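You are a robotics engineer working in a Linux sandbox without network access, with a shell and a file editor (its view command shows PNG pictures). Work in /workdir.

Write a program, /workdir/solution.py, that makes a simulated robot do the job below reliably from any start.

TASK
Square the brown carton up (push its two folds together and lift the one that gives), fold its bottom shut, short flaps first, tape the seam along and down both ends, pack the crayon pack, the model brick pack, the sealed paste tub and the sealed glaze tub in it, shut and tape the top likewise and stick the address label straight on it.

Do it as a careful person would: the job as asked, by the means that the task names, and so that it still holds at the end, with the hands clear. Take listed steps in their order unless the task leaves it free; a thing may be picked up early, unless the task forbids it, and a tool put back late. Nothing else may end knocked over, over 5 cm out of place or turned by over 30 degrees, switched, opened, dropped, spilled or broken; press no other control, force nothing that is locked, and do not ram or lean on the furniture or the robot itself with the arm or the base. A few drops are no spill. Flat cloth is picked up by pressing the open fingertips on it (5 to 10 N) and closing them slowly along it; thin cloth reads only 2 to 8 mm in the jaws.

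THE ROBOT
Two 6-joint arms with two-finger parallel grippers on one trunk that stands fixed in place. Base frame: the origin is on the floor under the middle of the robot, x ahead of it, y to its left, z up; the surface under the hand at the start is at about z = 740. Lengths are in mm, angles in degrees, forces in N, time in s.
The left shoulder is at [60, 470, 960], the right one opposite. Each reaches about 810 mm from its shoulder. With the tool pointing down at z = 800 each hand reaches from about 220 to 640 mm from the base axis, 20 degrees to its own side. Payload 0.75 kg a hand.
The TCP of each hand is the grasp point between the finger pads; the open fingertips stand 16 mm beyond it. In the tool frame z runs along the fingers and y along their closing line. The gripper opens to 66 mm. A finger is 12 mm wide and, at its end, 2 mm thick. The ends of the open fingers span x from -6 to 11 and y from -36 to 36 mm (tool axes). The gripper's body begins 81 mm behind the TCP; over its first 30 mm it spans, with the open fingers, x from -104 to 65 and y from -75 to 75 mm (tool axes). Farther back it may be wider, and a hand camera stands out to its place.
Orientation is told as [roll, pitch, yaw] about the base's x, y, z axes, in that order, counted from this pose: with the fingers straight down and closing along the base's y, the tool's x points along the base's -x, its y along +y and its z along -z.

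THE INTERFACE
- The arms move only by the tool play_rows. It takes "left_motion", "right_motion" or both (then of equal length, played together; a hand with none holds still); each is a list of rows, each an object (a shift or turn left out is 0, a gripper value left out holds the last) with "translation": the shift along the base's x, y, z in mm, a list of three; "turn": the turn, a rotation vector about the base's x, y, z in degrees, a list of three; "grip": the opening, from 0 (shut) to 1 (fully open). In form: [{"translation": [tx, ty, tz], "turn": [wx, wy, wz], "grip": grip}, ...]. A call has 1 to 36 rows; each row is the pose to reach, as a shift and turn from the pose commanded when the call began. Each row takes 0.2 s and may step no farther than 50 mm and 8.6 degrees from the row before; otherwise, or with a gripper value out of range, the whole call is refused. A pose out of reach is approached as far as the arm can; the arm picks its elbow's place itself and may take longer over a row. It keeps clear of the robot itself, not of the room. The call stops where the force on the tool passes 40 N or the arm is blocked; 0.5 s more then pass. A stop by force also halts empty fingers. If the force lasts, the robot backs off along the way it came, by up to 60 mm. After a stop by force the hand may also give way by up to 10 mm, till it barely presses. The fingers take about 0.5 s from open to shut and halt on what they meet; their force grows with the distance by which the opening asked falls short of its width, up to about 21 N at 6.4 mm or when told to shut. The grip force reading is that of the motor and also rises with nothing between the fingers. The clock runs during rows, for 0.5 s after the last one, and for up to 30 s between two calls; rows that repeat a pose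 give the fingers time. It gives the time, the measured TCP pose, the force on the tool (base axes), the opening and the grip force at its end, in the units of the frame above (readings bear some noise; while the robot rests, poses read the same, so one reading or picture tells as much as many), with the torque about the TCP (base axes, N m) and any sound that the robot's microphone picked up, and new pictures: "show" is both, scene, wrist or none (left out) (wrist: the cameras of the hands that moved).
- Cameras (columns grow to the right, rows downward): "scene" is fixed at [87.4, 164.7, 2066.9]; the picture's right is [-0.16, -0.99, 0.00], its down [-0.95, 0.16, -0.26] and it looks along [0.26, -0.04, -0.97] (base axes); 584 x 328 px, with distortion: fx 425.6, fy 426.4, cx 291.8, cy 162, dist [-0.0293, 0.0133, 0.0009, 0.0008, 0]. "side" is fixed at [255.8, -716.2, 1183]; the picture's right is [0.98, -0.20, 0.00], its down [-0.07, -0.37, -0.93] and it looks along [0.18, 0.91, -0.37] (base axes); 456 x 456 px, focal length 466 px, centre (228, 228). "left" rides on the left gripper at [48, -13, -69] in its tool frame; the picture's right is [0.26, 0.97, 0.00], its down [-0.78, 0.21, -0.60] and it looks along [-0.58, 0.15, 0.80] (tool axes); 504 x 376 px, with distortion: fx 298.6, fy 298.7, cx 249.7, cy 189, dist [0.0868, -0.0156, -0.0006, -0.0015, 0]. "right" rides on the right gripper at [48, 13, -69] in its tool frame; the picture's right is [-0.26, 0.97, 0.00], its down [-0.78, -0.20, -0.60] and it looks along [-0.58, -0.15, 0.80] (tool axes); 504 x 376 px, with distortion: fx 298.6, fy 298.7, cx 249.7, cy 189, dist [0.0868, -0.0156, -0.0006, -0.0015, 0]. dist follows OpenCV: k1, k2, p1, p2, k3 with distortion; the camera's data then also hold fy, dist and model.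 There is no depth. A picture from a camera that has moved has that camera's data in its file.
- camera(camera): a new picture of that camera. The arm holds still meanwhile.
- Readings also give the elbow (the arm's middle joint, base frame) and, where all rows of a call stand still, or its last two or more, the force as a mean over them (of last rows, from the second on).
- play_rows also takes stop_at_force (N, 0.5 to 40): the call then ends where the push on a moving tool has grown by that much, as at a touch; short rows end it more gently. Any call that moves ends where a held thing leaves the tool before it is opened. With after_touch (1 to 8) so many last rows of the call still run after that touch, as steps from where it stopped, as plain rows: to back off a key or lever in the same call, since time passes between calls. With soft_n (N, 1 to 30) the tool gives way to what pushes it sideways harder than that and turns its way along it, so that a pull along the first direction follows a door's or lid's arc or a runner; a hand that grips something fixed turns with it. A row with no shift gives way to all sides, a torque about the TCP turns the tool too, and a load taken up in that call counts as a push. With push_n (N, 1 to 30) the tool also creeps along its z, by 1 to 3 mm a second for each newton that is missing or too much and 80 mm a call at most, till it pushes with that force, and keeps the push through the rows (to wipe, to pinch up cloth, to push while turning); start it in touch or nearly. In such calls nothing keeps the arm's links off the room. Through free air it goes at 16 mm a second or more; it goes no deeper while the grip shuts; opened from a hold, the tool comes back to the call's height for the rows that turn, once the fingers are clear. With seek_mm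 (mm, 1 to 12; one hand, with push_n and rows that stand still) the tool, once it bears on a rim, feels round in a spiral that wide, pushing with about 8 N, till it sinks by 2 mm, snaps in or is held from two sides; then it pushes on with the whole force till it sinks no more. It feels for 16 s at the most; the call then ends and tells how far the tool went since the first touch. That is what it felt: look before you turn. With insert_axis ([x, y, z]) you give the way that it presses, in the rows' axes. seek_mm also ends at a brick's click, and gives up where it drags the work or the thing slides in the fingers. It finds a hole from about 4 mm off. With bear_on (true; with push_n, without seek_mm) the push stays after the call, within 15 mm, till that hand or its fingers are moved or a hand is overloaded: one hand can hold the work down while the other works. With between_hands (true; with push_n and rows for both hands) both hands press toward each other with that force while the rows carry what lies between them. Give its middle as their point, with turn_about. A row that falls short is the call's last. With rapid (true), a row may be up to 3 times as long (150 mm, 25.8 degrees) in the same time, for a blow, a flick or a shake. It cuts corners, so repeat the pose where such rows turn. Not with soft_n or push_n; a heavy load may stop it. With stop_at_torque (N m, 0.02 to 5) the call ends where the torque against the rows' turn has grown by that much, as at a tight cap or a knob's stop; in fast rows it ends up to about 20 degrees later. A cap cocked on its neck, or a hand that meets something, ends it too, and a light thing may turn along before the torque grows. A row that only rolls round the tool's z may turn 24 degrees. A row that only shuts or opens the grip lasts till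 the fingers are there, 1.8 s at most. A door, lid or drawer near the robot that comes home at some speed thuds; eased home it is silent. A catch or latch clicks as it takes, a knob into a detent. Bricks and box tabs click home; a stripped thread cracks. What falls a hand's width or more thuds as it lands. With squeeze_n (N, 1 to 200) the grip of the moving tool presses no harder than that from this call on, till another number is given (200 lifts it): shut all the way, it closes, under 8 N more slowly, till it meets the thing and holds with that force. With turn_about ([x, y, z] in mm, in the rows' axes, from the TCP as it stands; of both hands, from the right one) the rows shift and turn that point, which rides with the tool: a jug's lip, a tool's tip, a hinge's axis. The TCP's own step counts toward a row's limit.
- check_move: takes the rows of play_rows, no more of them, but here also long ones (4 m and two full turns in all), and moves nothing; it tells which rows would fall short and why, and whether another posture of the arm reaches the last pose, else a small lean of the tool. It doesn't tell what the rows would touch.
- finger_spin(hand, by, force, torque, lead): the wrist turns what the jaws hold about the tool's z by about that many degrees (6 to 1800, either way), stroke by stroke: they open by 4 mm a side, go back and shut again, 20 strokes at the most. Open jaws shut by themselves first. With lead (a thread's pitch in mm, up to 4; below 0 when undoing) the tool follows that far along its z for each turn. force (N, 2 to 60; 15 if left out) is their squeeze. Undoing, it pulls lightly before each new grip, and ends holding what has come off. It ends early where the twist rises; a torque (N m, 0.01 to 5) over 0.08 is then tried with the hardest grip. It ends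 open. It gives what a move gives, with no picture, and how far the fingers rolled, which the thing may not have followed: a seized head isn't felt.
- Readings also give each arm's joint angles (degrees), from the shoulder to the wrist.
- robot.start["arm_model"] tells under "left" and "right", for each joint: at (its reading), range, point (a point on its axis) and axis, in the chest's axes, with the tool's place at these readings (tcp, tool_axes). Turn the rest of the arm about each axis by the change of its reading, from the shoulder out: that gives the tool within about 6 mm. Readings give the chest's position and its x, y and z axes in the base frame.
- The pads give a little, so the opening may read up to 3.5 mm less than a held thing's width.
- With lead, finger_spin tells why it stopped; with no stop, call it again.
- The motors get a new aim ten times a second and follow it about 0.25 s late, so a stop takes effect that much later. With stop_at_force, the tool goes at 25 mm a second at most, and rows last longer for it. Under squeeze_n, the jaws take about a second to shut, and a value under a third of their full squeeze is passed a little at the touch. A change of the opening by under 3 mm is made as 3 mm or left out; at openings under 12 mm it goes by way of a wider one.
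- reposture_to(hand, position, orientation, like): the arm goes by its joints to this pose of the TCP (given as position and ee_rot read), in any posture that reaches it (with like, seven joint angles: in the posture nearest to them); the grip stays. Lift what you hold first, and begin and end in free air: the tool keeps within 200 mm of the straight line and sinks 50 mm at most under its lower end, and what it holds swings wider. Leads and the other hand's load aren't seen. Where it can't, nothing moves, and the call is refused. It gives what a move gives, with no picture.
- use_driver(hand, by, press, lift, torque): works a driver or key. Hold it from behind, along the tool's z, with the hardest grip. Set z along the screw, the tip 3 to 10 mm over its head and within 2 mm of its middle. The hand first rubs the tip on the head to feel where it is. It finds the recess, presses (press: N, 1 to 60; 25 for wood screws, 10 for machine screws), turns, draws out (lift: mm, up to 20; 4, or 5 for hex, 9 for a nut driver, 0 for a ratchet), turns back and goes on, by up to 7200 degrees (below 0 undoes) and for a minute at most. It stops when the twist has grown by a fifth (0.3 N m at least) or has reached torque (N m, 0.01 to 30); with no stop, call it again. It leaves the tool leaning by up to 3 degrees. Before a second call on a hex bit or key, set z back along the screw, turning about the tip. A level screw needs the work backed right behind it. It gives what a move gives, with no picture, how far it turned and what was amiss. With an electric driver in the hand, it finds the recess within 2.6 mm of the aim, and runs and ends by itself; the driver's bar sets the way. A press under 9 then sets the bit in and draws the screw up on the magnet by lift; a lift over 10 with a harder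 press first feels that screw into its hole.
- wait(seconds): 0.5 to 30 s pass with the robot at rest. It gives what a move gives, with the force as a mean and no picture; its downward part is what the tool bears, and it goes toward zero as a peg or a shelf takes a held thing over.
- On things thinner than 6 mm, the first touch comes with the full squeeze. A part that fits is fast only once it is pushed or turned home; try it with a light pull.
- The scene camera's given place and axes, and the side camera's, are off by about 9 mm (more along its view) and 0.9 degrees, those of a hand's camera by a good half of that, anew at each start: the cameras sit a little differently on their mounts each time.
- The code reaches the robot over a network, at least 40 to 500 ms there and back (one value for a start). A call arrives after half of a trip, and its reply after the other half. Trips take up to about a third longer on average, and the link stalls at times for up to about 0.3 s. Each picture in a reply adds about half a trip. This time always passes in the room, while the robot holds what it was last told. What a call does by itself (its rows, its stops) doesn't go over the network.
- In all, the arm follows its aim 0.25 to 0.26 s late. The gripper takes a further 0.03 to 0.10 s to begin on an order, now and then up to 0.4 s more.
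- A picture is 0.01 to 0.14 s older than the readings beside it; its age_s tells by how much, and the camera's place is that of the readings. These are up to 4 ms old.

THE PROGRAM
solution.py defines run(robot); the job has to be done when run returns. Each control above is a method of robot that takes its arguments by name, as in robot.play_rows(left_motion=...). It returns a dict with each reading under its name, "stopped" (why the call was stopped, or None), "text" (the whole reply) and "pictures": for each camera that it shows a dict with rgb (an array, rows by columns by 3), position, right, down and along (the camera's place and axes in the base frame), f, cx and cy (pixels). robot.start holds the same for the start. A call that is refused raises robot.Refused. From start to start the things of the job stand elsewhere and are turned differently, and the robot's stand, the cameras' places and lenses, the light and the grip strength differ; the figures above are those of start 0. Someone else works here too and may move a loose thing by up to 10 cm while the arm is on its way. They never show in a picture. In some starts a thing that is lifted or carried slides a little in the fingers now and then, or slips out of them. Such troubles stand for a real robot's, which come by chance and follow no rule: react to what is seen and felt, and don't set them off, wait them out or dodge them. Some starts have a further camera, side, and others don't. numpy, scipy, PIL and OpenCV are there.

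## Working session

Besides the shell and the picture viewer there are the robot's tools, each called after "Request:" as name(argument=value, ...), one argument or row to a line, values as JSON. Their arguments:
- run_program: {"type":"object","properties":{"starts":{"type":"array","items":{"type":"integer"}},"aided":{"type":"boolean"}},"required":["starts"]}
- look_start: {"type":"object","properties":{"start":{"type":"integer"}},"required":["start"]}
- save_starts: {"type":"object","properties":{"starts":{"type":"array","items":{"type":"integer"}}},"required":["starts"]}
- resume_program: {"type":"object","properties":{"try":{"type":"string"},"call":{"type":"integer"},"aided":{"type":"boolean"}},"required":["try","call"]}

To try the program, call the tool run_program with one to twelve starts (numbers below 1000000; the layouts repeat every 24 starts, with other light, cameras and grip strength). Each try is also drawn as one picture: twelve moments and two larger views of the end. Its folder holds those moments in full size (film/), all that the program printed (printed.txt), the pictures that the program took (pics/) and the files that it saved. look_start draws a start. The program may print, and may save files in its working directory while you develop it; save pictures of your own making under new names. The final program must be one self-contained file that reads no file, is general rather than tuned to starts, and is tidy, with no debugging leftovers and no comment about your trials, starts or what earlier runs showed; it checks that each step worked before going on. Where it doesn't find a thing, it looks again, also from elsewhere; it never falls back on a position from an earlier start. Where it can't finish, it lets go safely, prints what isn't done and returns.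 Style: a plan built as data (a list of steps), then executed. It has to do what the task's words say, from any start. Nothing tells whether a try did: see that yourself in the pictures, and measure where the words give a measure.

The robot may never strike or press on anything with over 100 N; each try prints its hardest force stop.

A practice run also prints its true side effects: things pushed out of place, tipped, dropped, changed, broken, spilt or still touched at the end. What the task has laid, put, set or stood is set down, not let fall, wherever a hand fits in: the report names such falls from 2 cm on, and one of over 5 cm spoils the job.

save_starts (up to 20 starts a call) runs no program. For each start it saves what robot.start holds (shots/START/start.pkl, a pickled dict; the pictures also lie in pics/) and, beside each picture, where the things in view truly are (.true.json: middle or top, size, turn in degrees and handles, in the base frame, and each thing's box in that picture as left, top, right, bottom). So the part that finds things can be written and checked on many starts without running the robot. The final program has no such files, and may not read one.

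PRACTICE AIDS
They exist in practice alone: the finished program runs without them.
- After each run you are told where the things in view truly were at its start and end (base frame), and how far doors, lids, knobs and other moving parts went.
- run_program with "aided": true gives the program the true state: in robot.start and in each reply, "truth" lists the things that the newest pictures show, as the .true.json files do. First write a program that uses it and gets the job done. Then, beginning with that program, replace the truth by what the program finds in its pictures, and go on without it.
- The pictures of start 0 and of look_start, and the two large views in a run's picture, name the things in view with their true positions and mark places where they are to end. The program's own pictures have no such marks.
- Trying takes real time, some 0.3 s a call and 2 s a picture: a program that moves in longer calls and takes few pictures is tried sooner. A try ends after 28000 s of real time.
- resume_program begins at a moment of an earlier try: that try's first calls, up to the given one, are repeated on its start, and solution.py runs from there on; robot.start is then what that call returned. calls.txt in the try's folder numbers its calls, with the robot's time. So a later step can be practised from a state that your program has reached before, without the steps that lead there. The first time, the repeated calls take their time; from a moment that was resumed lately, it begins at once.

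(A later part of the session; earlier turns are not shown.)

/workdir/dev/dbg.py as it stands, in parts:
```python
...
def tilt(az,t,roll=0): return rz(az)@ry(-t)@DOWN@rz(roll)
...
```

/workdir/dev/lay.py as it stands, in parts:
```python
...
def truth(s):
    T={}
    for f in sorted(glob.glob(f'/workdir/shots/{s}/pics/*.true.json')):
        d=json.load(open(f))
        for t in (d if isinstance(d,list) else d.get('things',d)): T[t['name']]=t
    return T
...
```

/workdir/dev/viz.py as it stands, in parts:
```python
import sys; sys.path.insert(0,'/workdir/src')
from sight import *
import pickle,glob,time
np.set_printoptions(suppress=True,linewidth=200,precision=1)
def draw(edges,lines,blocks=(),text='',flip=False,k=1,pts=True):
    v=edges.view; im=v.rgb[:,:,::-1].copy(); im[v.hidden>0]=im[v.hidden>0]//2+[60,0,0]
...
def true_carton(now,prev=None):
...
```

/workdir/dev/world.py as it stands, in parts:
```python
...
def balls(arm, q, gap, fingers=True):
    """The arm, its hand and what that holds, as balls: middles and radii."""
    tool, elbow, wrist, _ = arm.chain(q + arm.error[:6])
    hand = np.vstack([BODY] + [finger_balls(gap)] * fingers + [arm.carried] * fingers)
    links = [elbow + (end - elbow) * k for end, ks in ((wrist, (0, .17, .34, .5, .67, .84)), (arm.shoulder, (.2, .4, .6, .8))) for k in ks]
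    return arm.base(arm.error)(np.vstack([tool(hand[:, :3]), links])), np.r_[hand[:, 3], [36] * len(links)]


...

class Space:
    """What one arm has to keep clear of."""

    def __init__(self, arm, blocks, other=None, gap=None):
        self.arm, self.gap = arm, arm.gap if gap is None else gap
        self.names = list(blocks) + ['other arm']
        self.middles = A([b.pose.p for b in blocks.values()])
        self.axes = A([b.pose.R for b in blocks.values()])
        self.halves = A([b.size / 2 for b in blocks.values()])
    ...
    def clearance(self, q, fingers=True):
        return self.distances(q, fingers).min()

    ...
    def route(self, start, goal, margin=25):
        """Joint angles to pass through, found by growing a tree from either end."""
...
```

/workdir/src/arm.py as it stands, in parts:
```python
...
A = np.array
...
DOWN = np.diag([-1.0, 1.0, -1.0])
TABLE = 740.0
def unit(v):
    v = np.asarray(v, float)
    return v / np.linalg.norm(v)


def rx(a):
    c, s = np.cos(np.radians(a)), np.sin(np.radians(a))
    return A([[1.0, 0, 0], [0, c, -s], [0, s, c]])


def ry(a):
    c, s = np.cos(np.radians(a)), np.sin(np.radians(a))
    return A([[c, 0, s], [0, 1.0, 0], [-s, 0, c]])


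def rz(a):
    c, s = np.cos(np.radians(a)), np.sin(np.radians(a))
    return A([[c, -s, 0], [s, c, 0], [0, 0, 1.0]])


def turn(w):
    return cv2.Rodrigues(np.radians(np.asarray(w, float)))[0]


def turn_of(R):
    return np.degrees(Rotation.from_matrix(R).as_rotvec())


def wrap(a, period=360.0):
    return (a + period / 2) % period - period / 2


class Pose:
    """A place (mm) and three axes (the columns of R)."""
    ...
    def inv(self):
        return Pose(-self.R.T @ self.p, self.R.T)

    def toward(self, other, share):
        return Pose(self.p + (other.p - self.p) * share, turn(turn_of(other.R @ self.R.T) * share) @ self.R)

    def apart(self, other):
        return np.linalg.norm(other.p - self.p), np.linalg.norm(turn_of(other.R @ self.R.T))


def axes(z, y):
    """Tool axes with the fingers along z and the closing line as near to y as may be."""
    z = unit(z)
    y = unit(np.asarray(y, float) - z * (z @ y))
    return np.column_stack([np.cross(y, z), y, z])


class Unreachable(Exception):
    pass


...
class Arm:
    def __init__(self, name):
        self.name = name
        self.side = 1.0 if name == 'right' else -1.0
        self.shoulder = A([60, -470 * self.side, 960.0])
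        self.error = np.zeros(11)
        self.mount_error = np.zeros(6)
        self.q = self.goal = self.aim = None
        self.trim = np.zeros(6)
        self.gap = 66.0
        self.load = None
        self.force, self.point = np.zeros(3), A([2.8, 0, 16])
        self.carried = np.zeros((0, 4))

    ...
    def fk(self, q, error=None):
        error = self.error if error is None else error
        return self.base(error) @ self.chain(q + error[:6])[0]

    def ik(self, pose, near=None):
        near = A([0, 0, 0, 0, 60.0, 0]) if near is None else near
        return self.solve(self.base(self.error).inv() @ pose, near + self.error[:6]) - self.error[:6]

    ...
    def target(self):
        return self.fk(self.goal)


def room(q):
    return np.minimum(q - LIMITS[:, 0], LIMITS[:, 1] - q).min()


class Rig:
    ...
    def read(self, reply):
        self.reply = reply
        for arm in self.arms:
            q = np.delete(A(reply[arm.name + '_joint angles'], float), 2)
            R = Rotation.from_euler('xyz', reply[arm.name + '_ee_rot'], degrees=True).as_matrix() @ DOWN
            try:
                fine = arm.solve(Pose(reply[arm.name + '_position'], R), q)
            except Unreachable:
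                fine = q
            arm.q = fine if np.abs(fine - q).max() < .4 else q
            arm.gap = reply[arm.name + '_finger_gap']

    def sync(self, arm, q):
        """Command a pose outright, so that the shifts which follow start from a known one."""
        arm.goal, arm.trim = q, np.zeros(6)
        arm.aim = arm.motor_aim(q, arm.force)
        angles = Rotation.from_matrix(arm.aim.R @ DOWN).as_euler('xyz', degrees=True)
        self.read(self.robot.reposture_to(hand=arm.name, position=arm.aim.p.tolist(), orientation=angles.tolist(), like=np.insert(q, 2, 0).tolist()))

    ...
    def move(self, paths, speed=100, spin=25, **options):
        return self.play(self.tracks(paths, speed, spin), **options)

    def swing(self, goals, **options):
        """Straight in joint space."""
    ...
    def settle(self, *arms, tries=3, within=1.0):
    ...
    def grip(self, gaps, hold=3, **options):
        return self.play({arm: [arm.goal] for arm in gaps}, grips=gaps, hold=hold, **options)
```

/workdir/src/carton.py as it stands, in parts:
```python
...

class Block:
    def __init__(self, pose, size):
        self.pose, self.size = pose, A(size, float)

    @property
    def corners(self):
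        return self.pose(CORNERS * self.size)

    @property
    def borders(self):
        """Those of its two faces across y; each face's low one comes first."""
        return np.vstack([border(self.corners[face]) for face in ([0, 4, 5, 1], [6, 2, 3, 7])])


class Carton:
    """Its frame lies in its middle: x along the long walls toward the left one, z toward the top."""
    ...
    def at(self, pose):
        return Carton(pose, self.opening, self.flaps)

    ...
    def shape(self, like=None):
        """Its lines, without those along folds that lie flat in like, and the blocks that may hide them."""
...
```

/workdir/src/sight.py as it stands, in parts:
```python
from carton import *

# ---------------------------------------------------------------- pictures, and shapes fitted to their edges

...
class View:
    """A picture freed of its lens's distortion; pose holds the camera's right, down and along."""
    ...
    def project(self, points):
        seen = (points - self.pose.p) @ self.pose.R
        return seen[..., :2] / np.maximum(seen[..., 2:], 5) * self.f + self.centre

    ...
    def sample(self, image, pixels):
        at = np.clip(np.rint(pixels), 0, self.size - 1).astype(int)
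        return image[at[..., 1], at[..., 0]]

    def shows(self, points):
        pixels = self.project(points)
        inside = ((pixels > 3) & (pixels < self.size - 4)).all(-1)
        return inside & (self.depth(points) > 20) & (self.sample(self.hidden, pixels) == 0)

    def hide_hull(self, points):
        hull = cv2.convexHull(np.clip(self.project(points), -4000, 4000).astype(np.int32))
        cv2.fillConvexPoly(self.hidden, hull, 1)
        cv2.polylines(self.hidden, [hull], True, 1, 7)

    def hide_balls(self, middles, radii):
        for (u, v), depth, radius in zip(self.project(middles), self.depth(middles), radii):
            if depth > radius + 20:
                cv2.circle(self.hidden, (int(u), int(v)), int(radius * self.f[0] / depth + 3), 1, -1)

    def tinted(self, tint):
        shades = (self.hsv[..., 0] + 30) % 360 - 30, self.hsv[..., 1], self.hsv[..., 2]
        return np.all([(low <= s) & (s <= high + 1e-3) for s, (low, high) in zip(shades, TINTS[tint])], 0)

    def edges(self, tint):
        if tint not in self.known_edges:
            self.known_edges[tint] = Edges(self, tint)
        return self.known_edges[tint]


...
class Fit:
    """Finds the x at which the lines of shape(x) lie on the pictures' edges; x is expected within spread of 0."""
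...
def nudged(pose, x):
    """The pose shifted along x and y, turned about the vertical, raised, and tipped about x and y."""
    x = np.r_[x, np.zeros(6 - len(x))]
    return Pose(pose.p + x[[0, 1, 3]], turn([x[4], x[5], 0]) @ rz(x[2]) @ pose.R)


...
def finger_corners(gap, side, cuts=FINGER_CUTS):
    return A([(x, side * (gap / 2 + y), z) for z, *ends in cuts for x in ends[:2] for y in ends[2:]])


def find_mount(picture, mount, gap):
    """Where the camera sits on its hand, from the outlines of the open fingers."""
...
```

View /workdir/m.png

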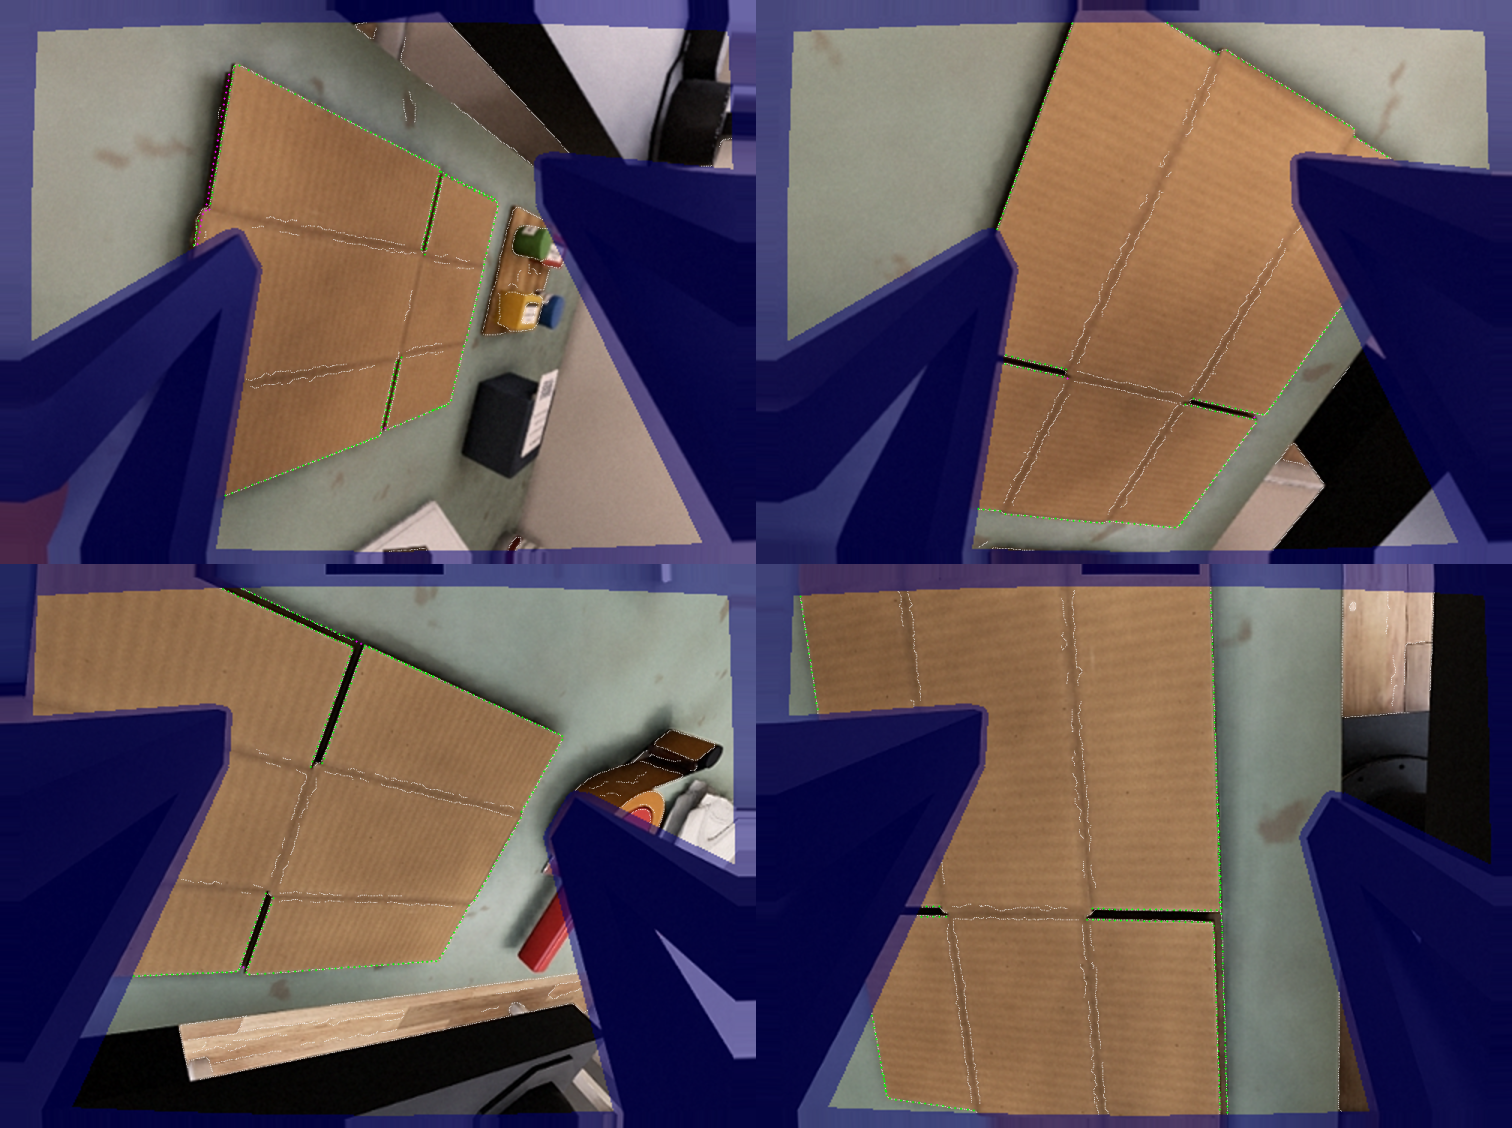

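```bash
cd /workdir
python3 - <<'E'
s=open('dev/world.py').read()
a=s.index("class Block:"); b=s.index("class Space:")
s=s[:a]+s[b:]
s=s.replace("from carton import *\n","from sight import *\n\n# ---------------------------------------------------------------- keeping clear\n")
open('src/world.py','w').write(s)
s=open('src/arm.py').read()
s=s.replace("        self.mount_error = np.zeros(6)\n","""        along = unit([-.5765, -.152 * self.side, .8028])
        self.mount = Pose([48.1, 12.8 * self.side, -69.7], axes(along, np.cross(along, [-.2556 * self.side, .9668, 0])))
""")
s=s.replace("""class Unreachable(Exception):
    pass
""","""def tilt(bearing, angle, roll=0):
    \"\"\"Tool axes with the fingers tipped from straight down toward a bearing.\"\"\"
    return rz(bearing) @ ry(-angle) @ DOWN @ rz(roll)


def tip_at(place, R, x=2.8, y=0.0):
    \"\"\"The pose that brings a point at the fingers' ends to this place.\"\"\"
    return Pose(A(place, float) - R @ A([x, y, 16]), R)


def bearing_of(v):
    return np.degrees(np.arctan2(v[1], v[0]))


class Failed(Exception):
    pass


class Unreachable(Failed):
    pass
""")
open('src/arm.py','w').write(s)
E
cat > src/eyes.py <<'E'
from world import *

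# ---------------------------------------------------------------- getting about, looking, and learning the arms' errors

ARM_SPREAD = A([1, 1, 1, 3, 3, 3, 6, 6, 6, .4, .4])
MOUNT_SPREAD = A([.6, .5, .6, .25, .25, .25])
ROOM = {'table': Block(Pose([600, 0, TABLE - 100]), [1600, 2000, 200]),
        'bench': Block(Pose([-120, 0, 735]), [600, 2000, 200]),
        'leaflet': Block(Pose([790, -75, 850], ry(36)), [150, 750, 380]),
        'left side': Block(Pose([700, 700, 1000]), [1000, 200, 800]),
        'right side': Block(Pose([600, -740, TABLE]), [800, 400, 110])}


def flat_carton(x, y, yaw):
    return Carton(Pose([x, y, TABLE + 5.9], rz(yaw) @ np.column_stack([Y, Z, X])), 2.0)


def offset_of(pose, other):
    """The nudge that takes other to pose."""
    shift, twist = pose.p - other.p, turn_of(pose.R @ other.R.T)
    return A([shift[0], shift[1], twist[2], shift[2], twist[0], twist[1]])


def follow(arm, path, near):
    track = [arm.ik(path[0], near)]
    for a, b in zip(path, path[1:]):
        count = int(max(A(a.apart(b)) / [15, 4])) + 1
        track += [None] * count
        for k in range(count):
            track[k - count] = arm.ik(a.toward(b, (k + 1) / count), track[k - count - 1])
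    return A(track)


def postures(arm, path):
    """The joint angles along a path, for each way of bending the wrist that can follow it."""
    try:
        q = arm.ik(path[0])
        tracks = [follow(arm, path, near) for near in (q, A([*q[:3], wrap(q[3] + 180), -q[4], wrap(q[5] + 180)]))]
    except Unreachable:
        return []
    return [t for t in tracks if min(map(room, t)) > 1 and np.abs(np.diff(t, axis=0)).max(initial=0) < 45]


def gaze(arm, at, bearing, rise, distance, roll=0):
    """The hand's pose that shows a place clear of the fingers, from that bearing and angle of rise."""
    ray = -rz(bearing) @ ry(-rise) @ X
    camera = axes(ray, rz(bearing) @ ry(-rise) @ Z) @ rz(roll) @ rx(-10)
    return Pose(at - ray * distance, camera) @ arm.mount.inv()


class Eyes(Rig):
    def __init__(self, robot):
        super().__init__(robot)
        self.things = {'all on the table': Block(Pose([600, 0, TABLE]), [800, 1200, 160])}
        self.carton = None
        self.scene_error = Pose()

    def other(self, arm):
        return self.L if arm is self.R else self.R

    def space(self, arm, gap=None, extra=None):
        blocks = {**ROOM, **self.things, **(self.carton.blocks() if self.carton else {}), **(extra or {})}
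        other = self.other(arm)
        return Space(arm, blocks, balls(other, other.goal, other.gap), gap)

    def travel(self, arm, path, gap=None, extra=None):
        """Through free air to the first pose of a path, in a posture that can follow the rest."""
        tracks = postures(arm, path if isinstance(path, list) else [path])
        if not tracks:
            raise Unreachable(f'the {arm.name} arm cannot reach')
        best = max(tracks, key=lambda t: min(20, *map(room, t)) - np.abs(t[0] - arm.goal).sum() / 100)
        self.go(arm, best[0], gap, extra)

    def go(self, arm, q, gap=None, extra=None):
        way = self.space(arm, gap, extra).route(arm.goal, q)
        if gap is not None and abs(gap - arm.gap) > 1.5:
            self.grip({arm: gap})
        for via in way:
            self.swing({arm: via})
        self.sync(arm, q)

    def park(self, *arms):
        for arm in arms or self.arms:
            place = tip_at([290, -430 * arm.side, 1030], tilt(0, 10))
            if arm.target.apart(place)[0] > 60:
                self.travel(arm, place)

    def look(self, arm, at, bearing=None, rise=60, distance=330, margin=35, extra=None):
        """A picture of a place from the reachable spot nearest to the one asked for."""
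        bearing = bearing_of(arm.shoulder - at) if bearing is None else bearing
        space = self.space(arm, None if arm.load else 66, extra)
        changes = np.random.default_rng(2).normal(size=(900, 4)) * np.linspace(0, 1, 900)[:, None] ** .7
        for change in sorted(changes, key=np.linalg.norm):
            b, r, d, roll = A([bearing, rise, distance, 0]) + change * [25, 12, 45, 50]
            found = [t[0] for t in postures(arm, [gaze(arm, at, b, min(r, 100), d, roll)]) if room(t[0]) > 8 and abs(t[0, 4]) > 8]
            found = [q for q in found if space.clearance(q) > margin]
            if found:
                self.go(arm, min(found, key=lambda q: np.abs(q - arm.goal).sum()), None if arm.load else 66, extra)
                return self.view(arm)
        raise Unreachable(f'no place for the {arm.name} hand to look from')

    def picture(self, camera):
        reply = self.robot.camera(camera=camera)
        if 'left_position' in reply:
            self.read(reply)
        return reply['pictures'][camera]

    def view(self, arm):
        picture = self.picture(arm.name)
        view = View(picture, arm.pose @ arm.mount)
        for side in (-1, 1):
            view.hide_hull(arm.pose(finger_corners(arm.gap, side)))
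        view.hide_balls(*balls(self.other(arm), self.other(arm).q, self.other(arm).gap))
        return view

    def overview(self):
        picture = self.picture('scene')
        view = View(picture, Pose(picture['position'], np.column_stack([picture[k] for k in ('right', 'down', 'along')])) @ self.scene_error)
        for arm in self.arms:
            view.hide_balls(*balls(arm, arm.q, arm.gap))
        return view

    def spot_flat_carton(self, view):
        """Where a card-coloured rectangle of its size fits best on the table."""
        grid = np.stack(np.meshgrid(np.arange(80, 900, 5.), np.arange(-600, 500, 5.), [TABLE + 12], indexing='ij'), -1)[:, :, 0]
        level = ((view.sample(view.tinted('card'), view.project(grid)) * 2. - 1) * view.shows(grid)).astype(np.float32)
        found = []
        for yaw in range(-60, 61, 4):
            within = (np.abs(np.stack(np.meshgrid(*[np.arange(-260, 261, 5.)] * 2, indexing='ij'), -1) @ rz(yaw)[:2, :2]) - [126, 184]).max(-1)
            score = cv2.filter2D(level, -1, np.float32(2 * (within < 0) - 1.) * (within < 20), borderType=cv2.BORDER_CONSTANT)
            found.append((score.max(), *grid.reshape(-1, 3)[score.argmax(), :2], yaw))
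        score, *place = max(found)
        return flat_carton(*place) if score > 1800 else None

    def find_flat_carton(self):
        looks = [self.overview] + [lambda arm=arm, y=y: self.look(arm, A([430, y, TABLE]), rise=75, distance=480, margin=70)
                                   for arm, y in ((self.R, -100), (self.L, 50), (self.R, -250))]
        for look in looks:
            carton = self.spot_flat_carton(look())
            if carton:
                return carton
        raise Failed('the flat carton is not in sight')

    def telling_postures(self, arm, carton, count):
        """Postures to see the carton from, chosen so that together they tell most about the joints' errors."""
        space, chance, choices = self.space(arm, 66), np.random.default_rng(3), []
        for _ in range(3000):
            pose = gaze(arm, carton.pose.p, *chance.uniform([-180, 42, 330, -180], [180, 90, 450, 180]))
            for q in (t[0] for t in postures(arm, [pose])):
                if len(choices) < 70 and room(q) > 14 and abs(q[4]) > 15 and space.clearance(q) > 75:
                    held = pose.inv() @ carton.pose
                    rates = A([offset_of(arm.fk(q, arm.error + e) @ held, carton.pose) for e in np.diag(ARM_SPREAD * .01)]) * 100
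                    choices.append((q, rates / [.6, .6, .15, .6, .2, .2]))
        known, chosen = np.eye(11), []
        for _ in range(min(count, len(choices))):
            q, rates = choices.pop(int(np.argmax([np.linalg.slogdet(known + r @ r.T)[1] for _, r in choices])))
            known += rates @ rates.T
            chosen.append(q)
        order = [arm.goal]
        while chosen:
            order.append(chosen.pop(int(np.argmin([np.abs(q - order[-1]).sum() for q in chosen]))))
        return order[1:]

    def calibrate(self):
        """Learns each arm's joint and base errors from pictures of the flat carton."""
        for arm in self.arms:
            self.sync(arm, arm.q)
        self.park()
        self.grip({arm: 66 for arm in self.arms})
        carton, sightings, mounts = self.find_flat_carton(), [], {}
        for arm in (self.R, self.L):
            seen = []
            for q in self.telling_postures(arm, carton, 9):
                self.go(arm, q)
                picture = self.picture(arm.name)
                seen.append((arm.q, picture, *find_mount(picture, arm.mount, arm.gap)))
            good = [mount.p for _, _, mount, fit in seen if fit.share > .6]
            if len(good) < 3:
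                raise Failed('the fingers do not show clearly')
            mounts[arm] = arm.mount = Pose(np.median(good, 0), arm.mount.R)
            self.park(arm)
            for q, picture, _, _ in seen:
                tool = arm.fk(q)
                view = View(picture, tool @ arm.mount)
                for side in (-1, 1):
                    view.hide_hull(tool(finger_corners(66, side)))
                fits = [Fit([view.edges('card')], lambda x: carton.at(nudged(carton.pose, x)).shape(), A([26, 26, 5, 12, 3, 3]) * k) for k in (1, .4, 1.8)]
                fit = max(fits, key=lambda f: f.found - .4 * f.shown)
                if fit.share > .6 and fit.found > 90:
                    doubt = 9 * np.linalg.inv(fit.sureness + np.diag(fit.spread ** -2)) + np.diag([.35, .35, .06, .35, .06, .06]) ** 2
                    sightings.append((arm, q, view.pose.inv() @ nudged(carton.pose, fit.x), np.linalg.cholesky(np.linalg.inv(doubt))))
        self.carton = self.adjust(carton, sightings, mounts)
        view = self.overview()
        wrong = lambda x: view.pose @ Pose(x[:3], turn(x[3:])).inv() @ view.pose.inv()
        fit = Fit([view.edges('card')], lambda x: self.carton.at(wrong(x) @ self.carton.pose).shape(), [7, 7, 12, .8, .8, .8])
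        if fit.share > .5:
            self.scene_error = self.scene_error @ Pose(fit.x[:3], turn(fit.x[3:]))

    def adjust(self, carton, sightings, mounts):
        """Sets the errors at which all sightings agree on one place of the carton, and gives the carton there."""
        share = {self.L: slice(3, 20), self.R: slice(20, 37)}
        spread = np.r_[100, 100, 30, ARM_SPREAD, MOUNT_SPREAD, ARM_SPREAD, MOUNT_SPREAD]

        def mount(arm, x):
            e = x[share[arm]]
            return Pose(mounts[arm].p + e[11:14], turn(e[14:]) @ mounts[arm].R)

        def misfits(x):
            lying = nudged(carton.pose, x[:3])
            return A([offset_of(arm.fk(q, x[share[arm]][:11]) @ mount(arm, x) @ seen, lying) @ weight for arm, q, seen, weight in sightings])

        while min(sum(s[0] is arm for s in sightings) for arm in self.arms) >= 6:
            x = least_squares(lambda x: np.r_[misfits(x).ravel(), x / spread], np.zeros(37), x_scale=spread).x
            misfit = np.sqrt((misfits(x) ** 2).mean(1))
            self.note('calibration misfits', misfit)
            if misfit.max() < 2.2:
                for arm in self.arms:
                    arm.error, arm.mount = x[share[arm]][:11], mount(arm, x)
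                return carton.at(nudged(carton.pose, x[:3]))
            del sightings[misfit.argmax()]
        raise Failed('the pictures of the flat carton do not agree')
E
sed -i 's/    def note(self, \*words):\n        print(\*words)//' src/arm.py
cat > dev/harness.py <<'E'
"""logging wrapper for production classes"""
import sys,os,pickle,time,traceback; sys.path[:0]=['/workdir/src','/workdir/dev']
import viz; from viz import *
import sight
LOG=open('log.txt','a',buffering=1)
def fmt(w):
    if isinstance(w,(float,np.floating)): return '%.2f'%w if abs(w)<10 else '%.1f'%w
    return str(w)
def say(*w): print(*map(fmt,w),file=LOG)
class Counted:
    def __init__(s,robot,n=0): s.robot,s.n,s.start=robot,n,robot.start
    def __getattr__(s,k):
        f=getattr(s.robot,k)
        def g(*a,**kw): s.n+=1; return f(*a,**kw)
        return g
class Logged:
    def __init__(s,robot):
        s.tr={}; s.now={}; s.shots=0; super().__init__(Counted(robot))
    def note(s,*w): say('   ',*w)
    def read(s,r):
        super().read(r); s.now={t['name']:t for t in r.get('truth') or []}; s.tr.update(s.now)
    def picture(s,c):
        r=s.robot.camera(camera=c)
        if 'left_position' in r: s.read(r)
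        s.now={t['name']:t for t in r.get('truth') or []}; s.tr.update(s.now); s.shots+=1; return r['pictures'][c]
    def keep(s,v,c):
        v.id='%03d%s'%(s.shots,c[0]); v.truth=s.now
        pickle.dump(dict(rgb=cv2.imencode('.png',v.rgb)[1],hidden=np.packbits(v.hidden),pose=v.pose,f=v.f,centre=v.centre,truth=s.now,carton=s.carton,L=(s.L.pose,s.L.gap),R=(s.R.pose,s.R.gap)),open('v%s.pkl'%v.id,'wb')); return v
    def view(s,arm): return s.keep(super().view(arm),arm.name)
    def overview(s): return s.keep(super().overview(),'scene')
E
cat >> dev/viz.py <<'E'
def load(f):
    d=pickle.load(open(f,'rb')); v=View.__new__(View); v.rgb=cv2.imdecode(d['rgb'],1); v.hidden=np.unpackbits(d['hidden'])[:v.rgb[...,0].size].reshape(v.rgb.shape[:2])
    v.pose,v.f,v.centre,v.size,v.known_edges=d['pose'],d['f'],d['centre'],A(v.rgb.shape[1::-1]),{}
    v.hsv=cv2.cvtColor(cv2.GaussianBlur(v.rgb.astype(np.float32),(0,0),.8),cv2.COLOR_RGB2HSV); v.truth,v.carton,v.d,v.id=d['truth'],d['carton'],d,f[-8:-4]; return v
E
cat > solution.py <<'E'
import sys; sys.path.insert(0,'/workdir/dev')
from harness import *
from eyes import *
class J(Logged,Eyes): pass
def run(robot):
    t0=time.time(); b=J(robot); b.calibrate(); say('cal %.0fs'%(time.time()-t0),b.robot.n,'calls'); 
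    for a in b.arms: say(a.name,a.error,a.mount.p)
    say('scene',b.scene_error.p,turn_of(b.scene_error.R)); b.overview(); c=true_carton(b.tr); say('off',offset_of(b.carton.pose,c.pose))
    T=b.tr
    for n,a,z in(('red tape gun',b.R,0),('order parts board',b.L,0),('address label',b.L,0)):
        for k in((None,70,300),(None,45,280)): b.look(a,A(T[n]['centre'],float),*k)
    pickle.dump((b.carton.pose,c.pose),open('gauge.pkl','wb'))
    for a,p in((b.R,[400,-200]),(b.L,[420,60])):
        del_=b.things.pop('all on the table',None)
        b.park(b.other(a)); z=b.carton.pose.p+[0,60*-a.side,0]; b.travel(a,tip_at([z[0],z[1],800],tilt(0,0)),gap=0)
        for h in range(757,747,-2): b.move({a:tip_at([z[0],z[1],h],tilt(0,0))},speed=20); b.settle(a,tries=1 if h>755 else 0); say('  z',h,a.pose([2.8,0,16])[2])
        b.move({a:a.target+[0,0,100]})
E
python3 - <<'E'
import sys,pickle,time; sys.path[:0]=['/workdir/src','/workdir/dev']
from viz import *; from eyes import *
class F: pass
for s in range(24):
    r=F(); r.start=st=pickle.load(open(f'/workdir/shots/{s}/start.pkl','rb')); b=Eyes(r); b.picture=lambda c:st['pictures'][c]
    t0=time.time(); c=b.spot_flat_carton(b.overview())
    import lay; t=true_carton(lay.truth(s)); print(s,c and offset_of(c.pose,t.pose)[:3],'%.1f'%(time.time()-t0),end='; ')
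    if s in(0,13):
        for a in b.arms: t0=time.time(); print(A(b.telling_postures(a,c,9)).round(),time.time()-t0)
E
```

```text
0 [-1.9 -8.9  1.3] 0.1; [[  15.   23.  107.   75.   79.   19.]
 [  27.   27.   69.   26.   92.  -68.]
 [ 104.   44.   58.  -58.  108.  -39.]
 [ 100.    9.  104.  -61.   78.  -50.]
 [  15.   23.  107. -105.  -79. -161.]
 [  25.   52.   34. -131.  -87.  -34.]
 [ 100.   34.   66.  119.  -87.   73.]
 [ 100.    9.  104.  119.  -78.  130.]
 [  25.   52.   34.   49.   87.  146.]] 0.5035824775695801
[[  62.   48.   30.   -4.   97.  136.]
 [  88.   39.   63.  -41.  108.  -24.]
 [  30.   24.   58.   13.   85. -159.]
 [ 106.   -8.  130.  -67.   55. -145.]
 [  14.   24.   85. -124.  -82. -102.]
 [  28.   -1.  108. -159.  -73.  131.]
 [ 102.   10.  118.  108.  -68.   77.]
 [ 106.   -8.  130.  113.  -55.   35.]
 [  10.   18.   89.   55.   93.   44.]] 0.5314207077026367
1 [ -5.5 -20.9  -0.7] 0.1; 2 [13.8 10.3 -1.7] 0.1; 3 [ 4.2 -7.3 -0.2] 0.1; 4 [ 7.5 -4.3  0.6] 0.1; 5 [  5.7 -23.2   1.7] 0.1; 6 [  5.2 -10.3   3.3] 0.1; 7 [-21.8   6.    2.1] 0.1; 8 [ 0.9  5.4 -0.6] 0.1; 9 [ 5.1 21.6 -0. ] 0.1; 10 [ 1.1 -0.7  0.1] 0.1; 11 [-29.3  22.9  -9.8] 0.1; 12 [-9.7 -7.9  1.4] 0.1; 13 [  3.9 -26.7  -0.6] 0.1; [[  22.   34.   75.   65.   88.   26.]
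 [  27.   50.   39.   62.   94.   71.]
 [  97.   50.   36.  119.  -91.   60.]
 [  99.   18.  103.  112.  -73.  145.]
 [  45.   -7.  138.  105.   36.   -0.]
 [  99.   18.  103.  -68.   73.  -35.]
 [  97.   50.   36.  -61.   91. -120.]
 [  20.   37.   80. -106.  -84. -142.]
 [  28.   43.   54. -133.  -69.  -20.]] 0.49103379249572754
[[   2.   20.   86.   52.   99.   40.]
 [  12.  -16.  118.   50.   71.   58.]
 [  19.   23.   66.   13.  104.  -75.]
 [  86.   27.   84.  -41.  100.  -20.]
 [ 107.  -20.  141.  -67.   56. -146.]
 [  12.  -16.  118. -130.  -71. -122.]
 [   7.   25.   84. -126.  -89. -106.]
 [  80.   43.   54.  139.  -91.   15.]
 [ 107.  -20.  141.  113.  -56.   34.]] 0.5478260517120361
14 [-3.5 -7.8  0.7] 0.1; 15 [12.7 -6.2  0.6] 0.1; 16 [-1.2  5.4  2.5] 0.1; 17 [ 0.3 15.  -0. ] 0.1; 18 [-5.5  7.6 -1.7] 0.1; 19 [-12.2  -9.9  -1.2] 0.1; 20 [10.1 12.7  1.7] 0.1; 21 [-9.5  3.4  1.2] 0.1; 22 [ 0.1 -5.   0.1] 0.1; 23 [-24.9   5.    0. ] 0.1; 
```

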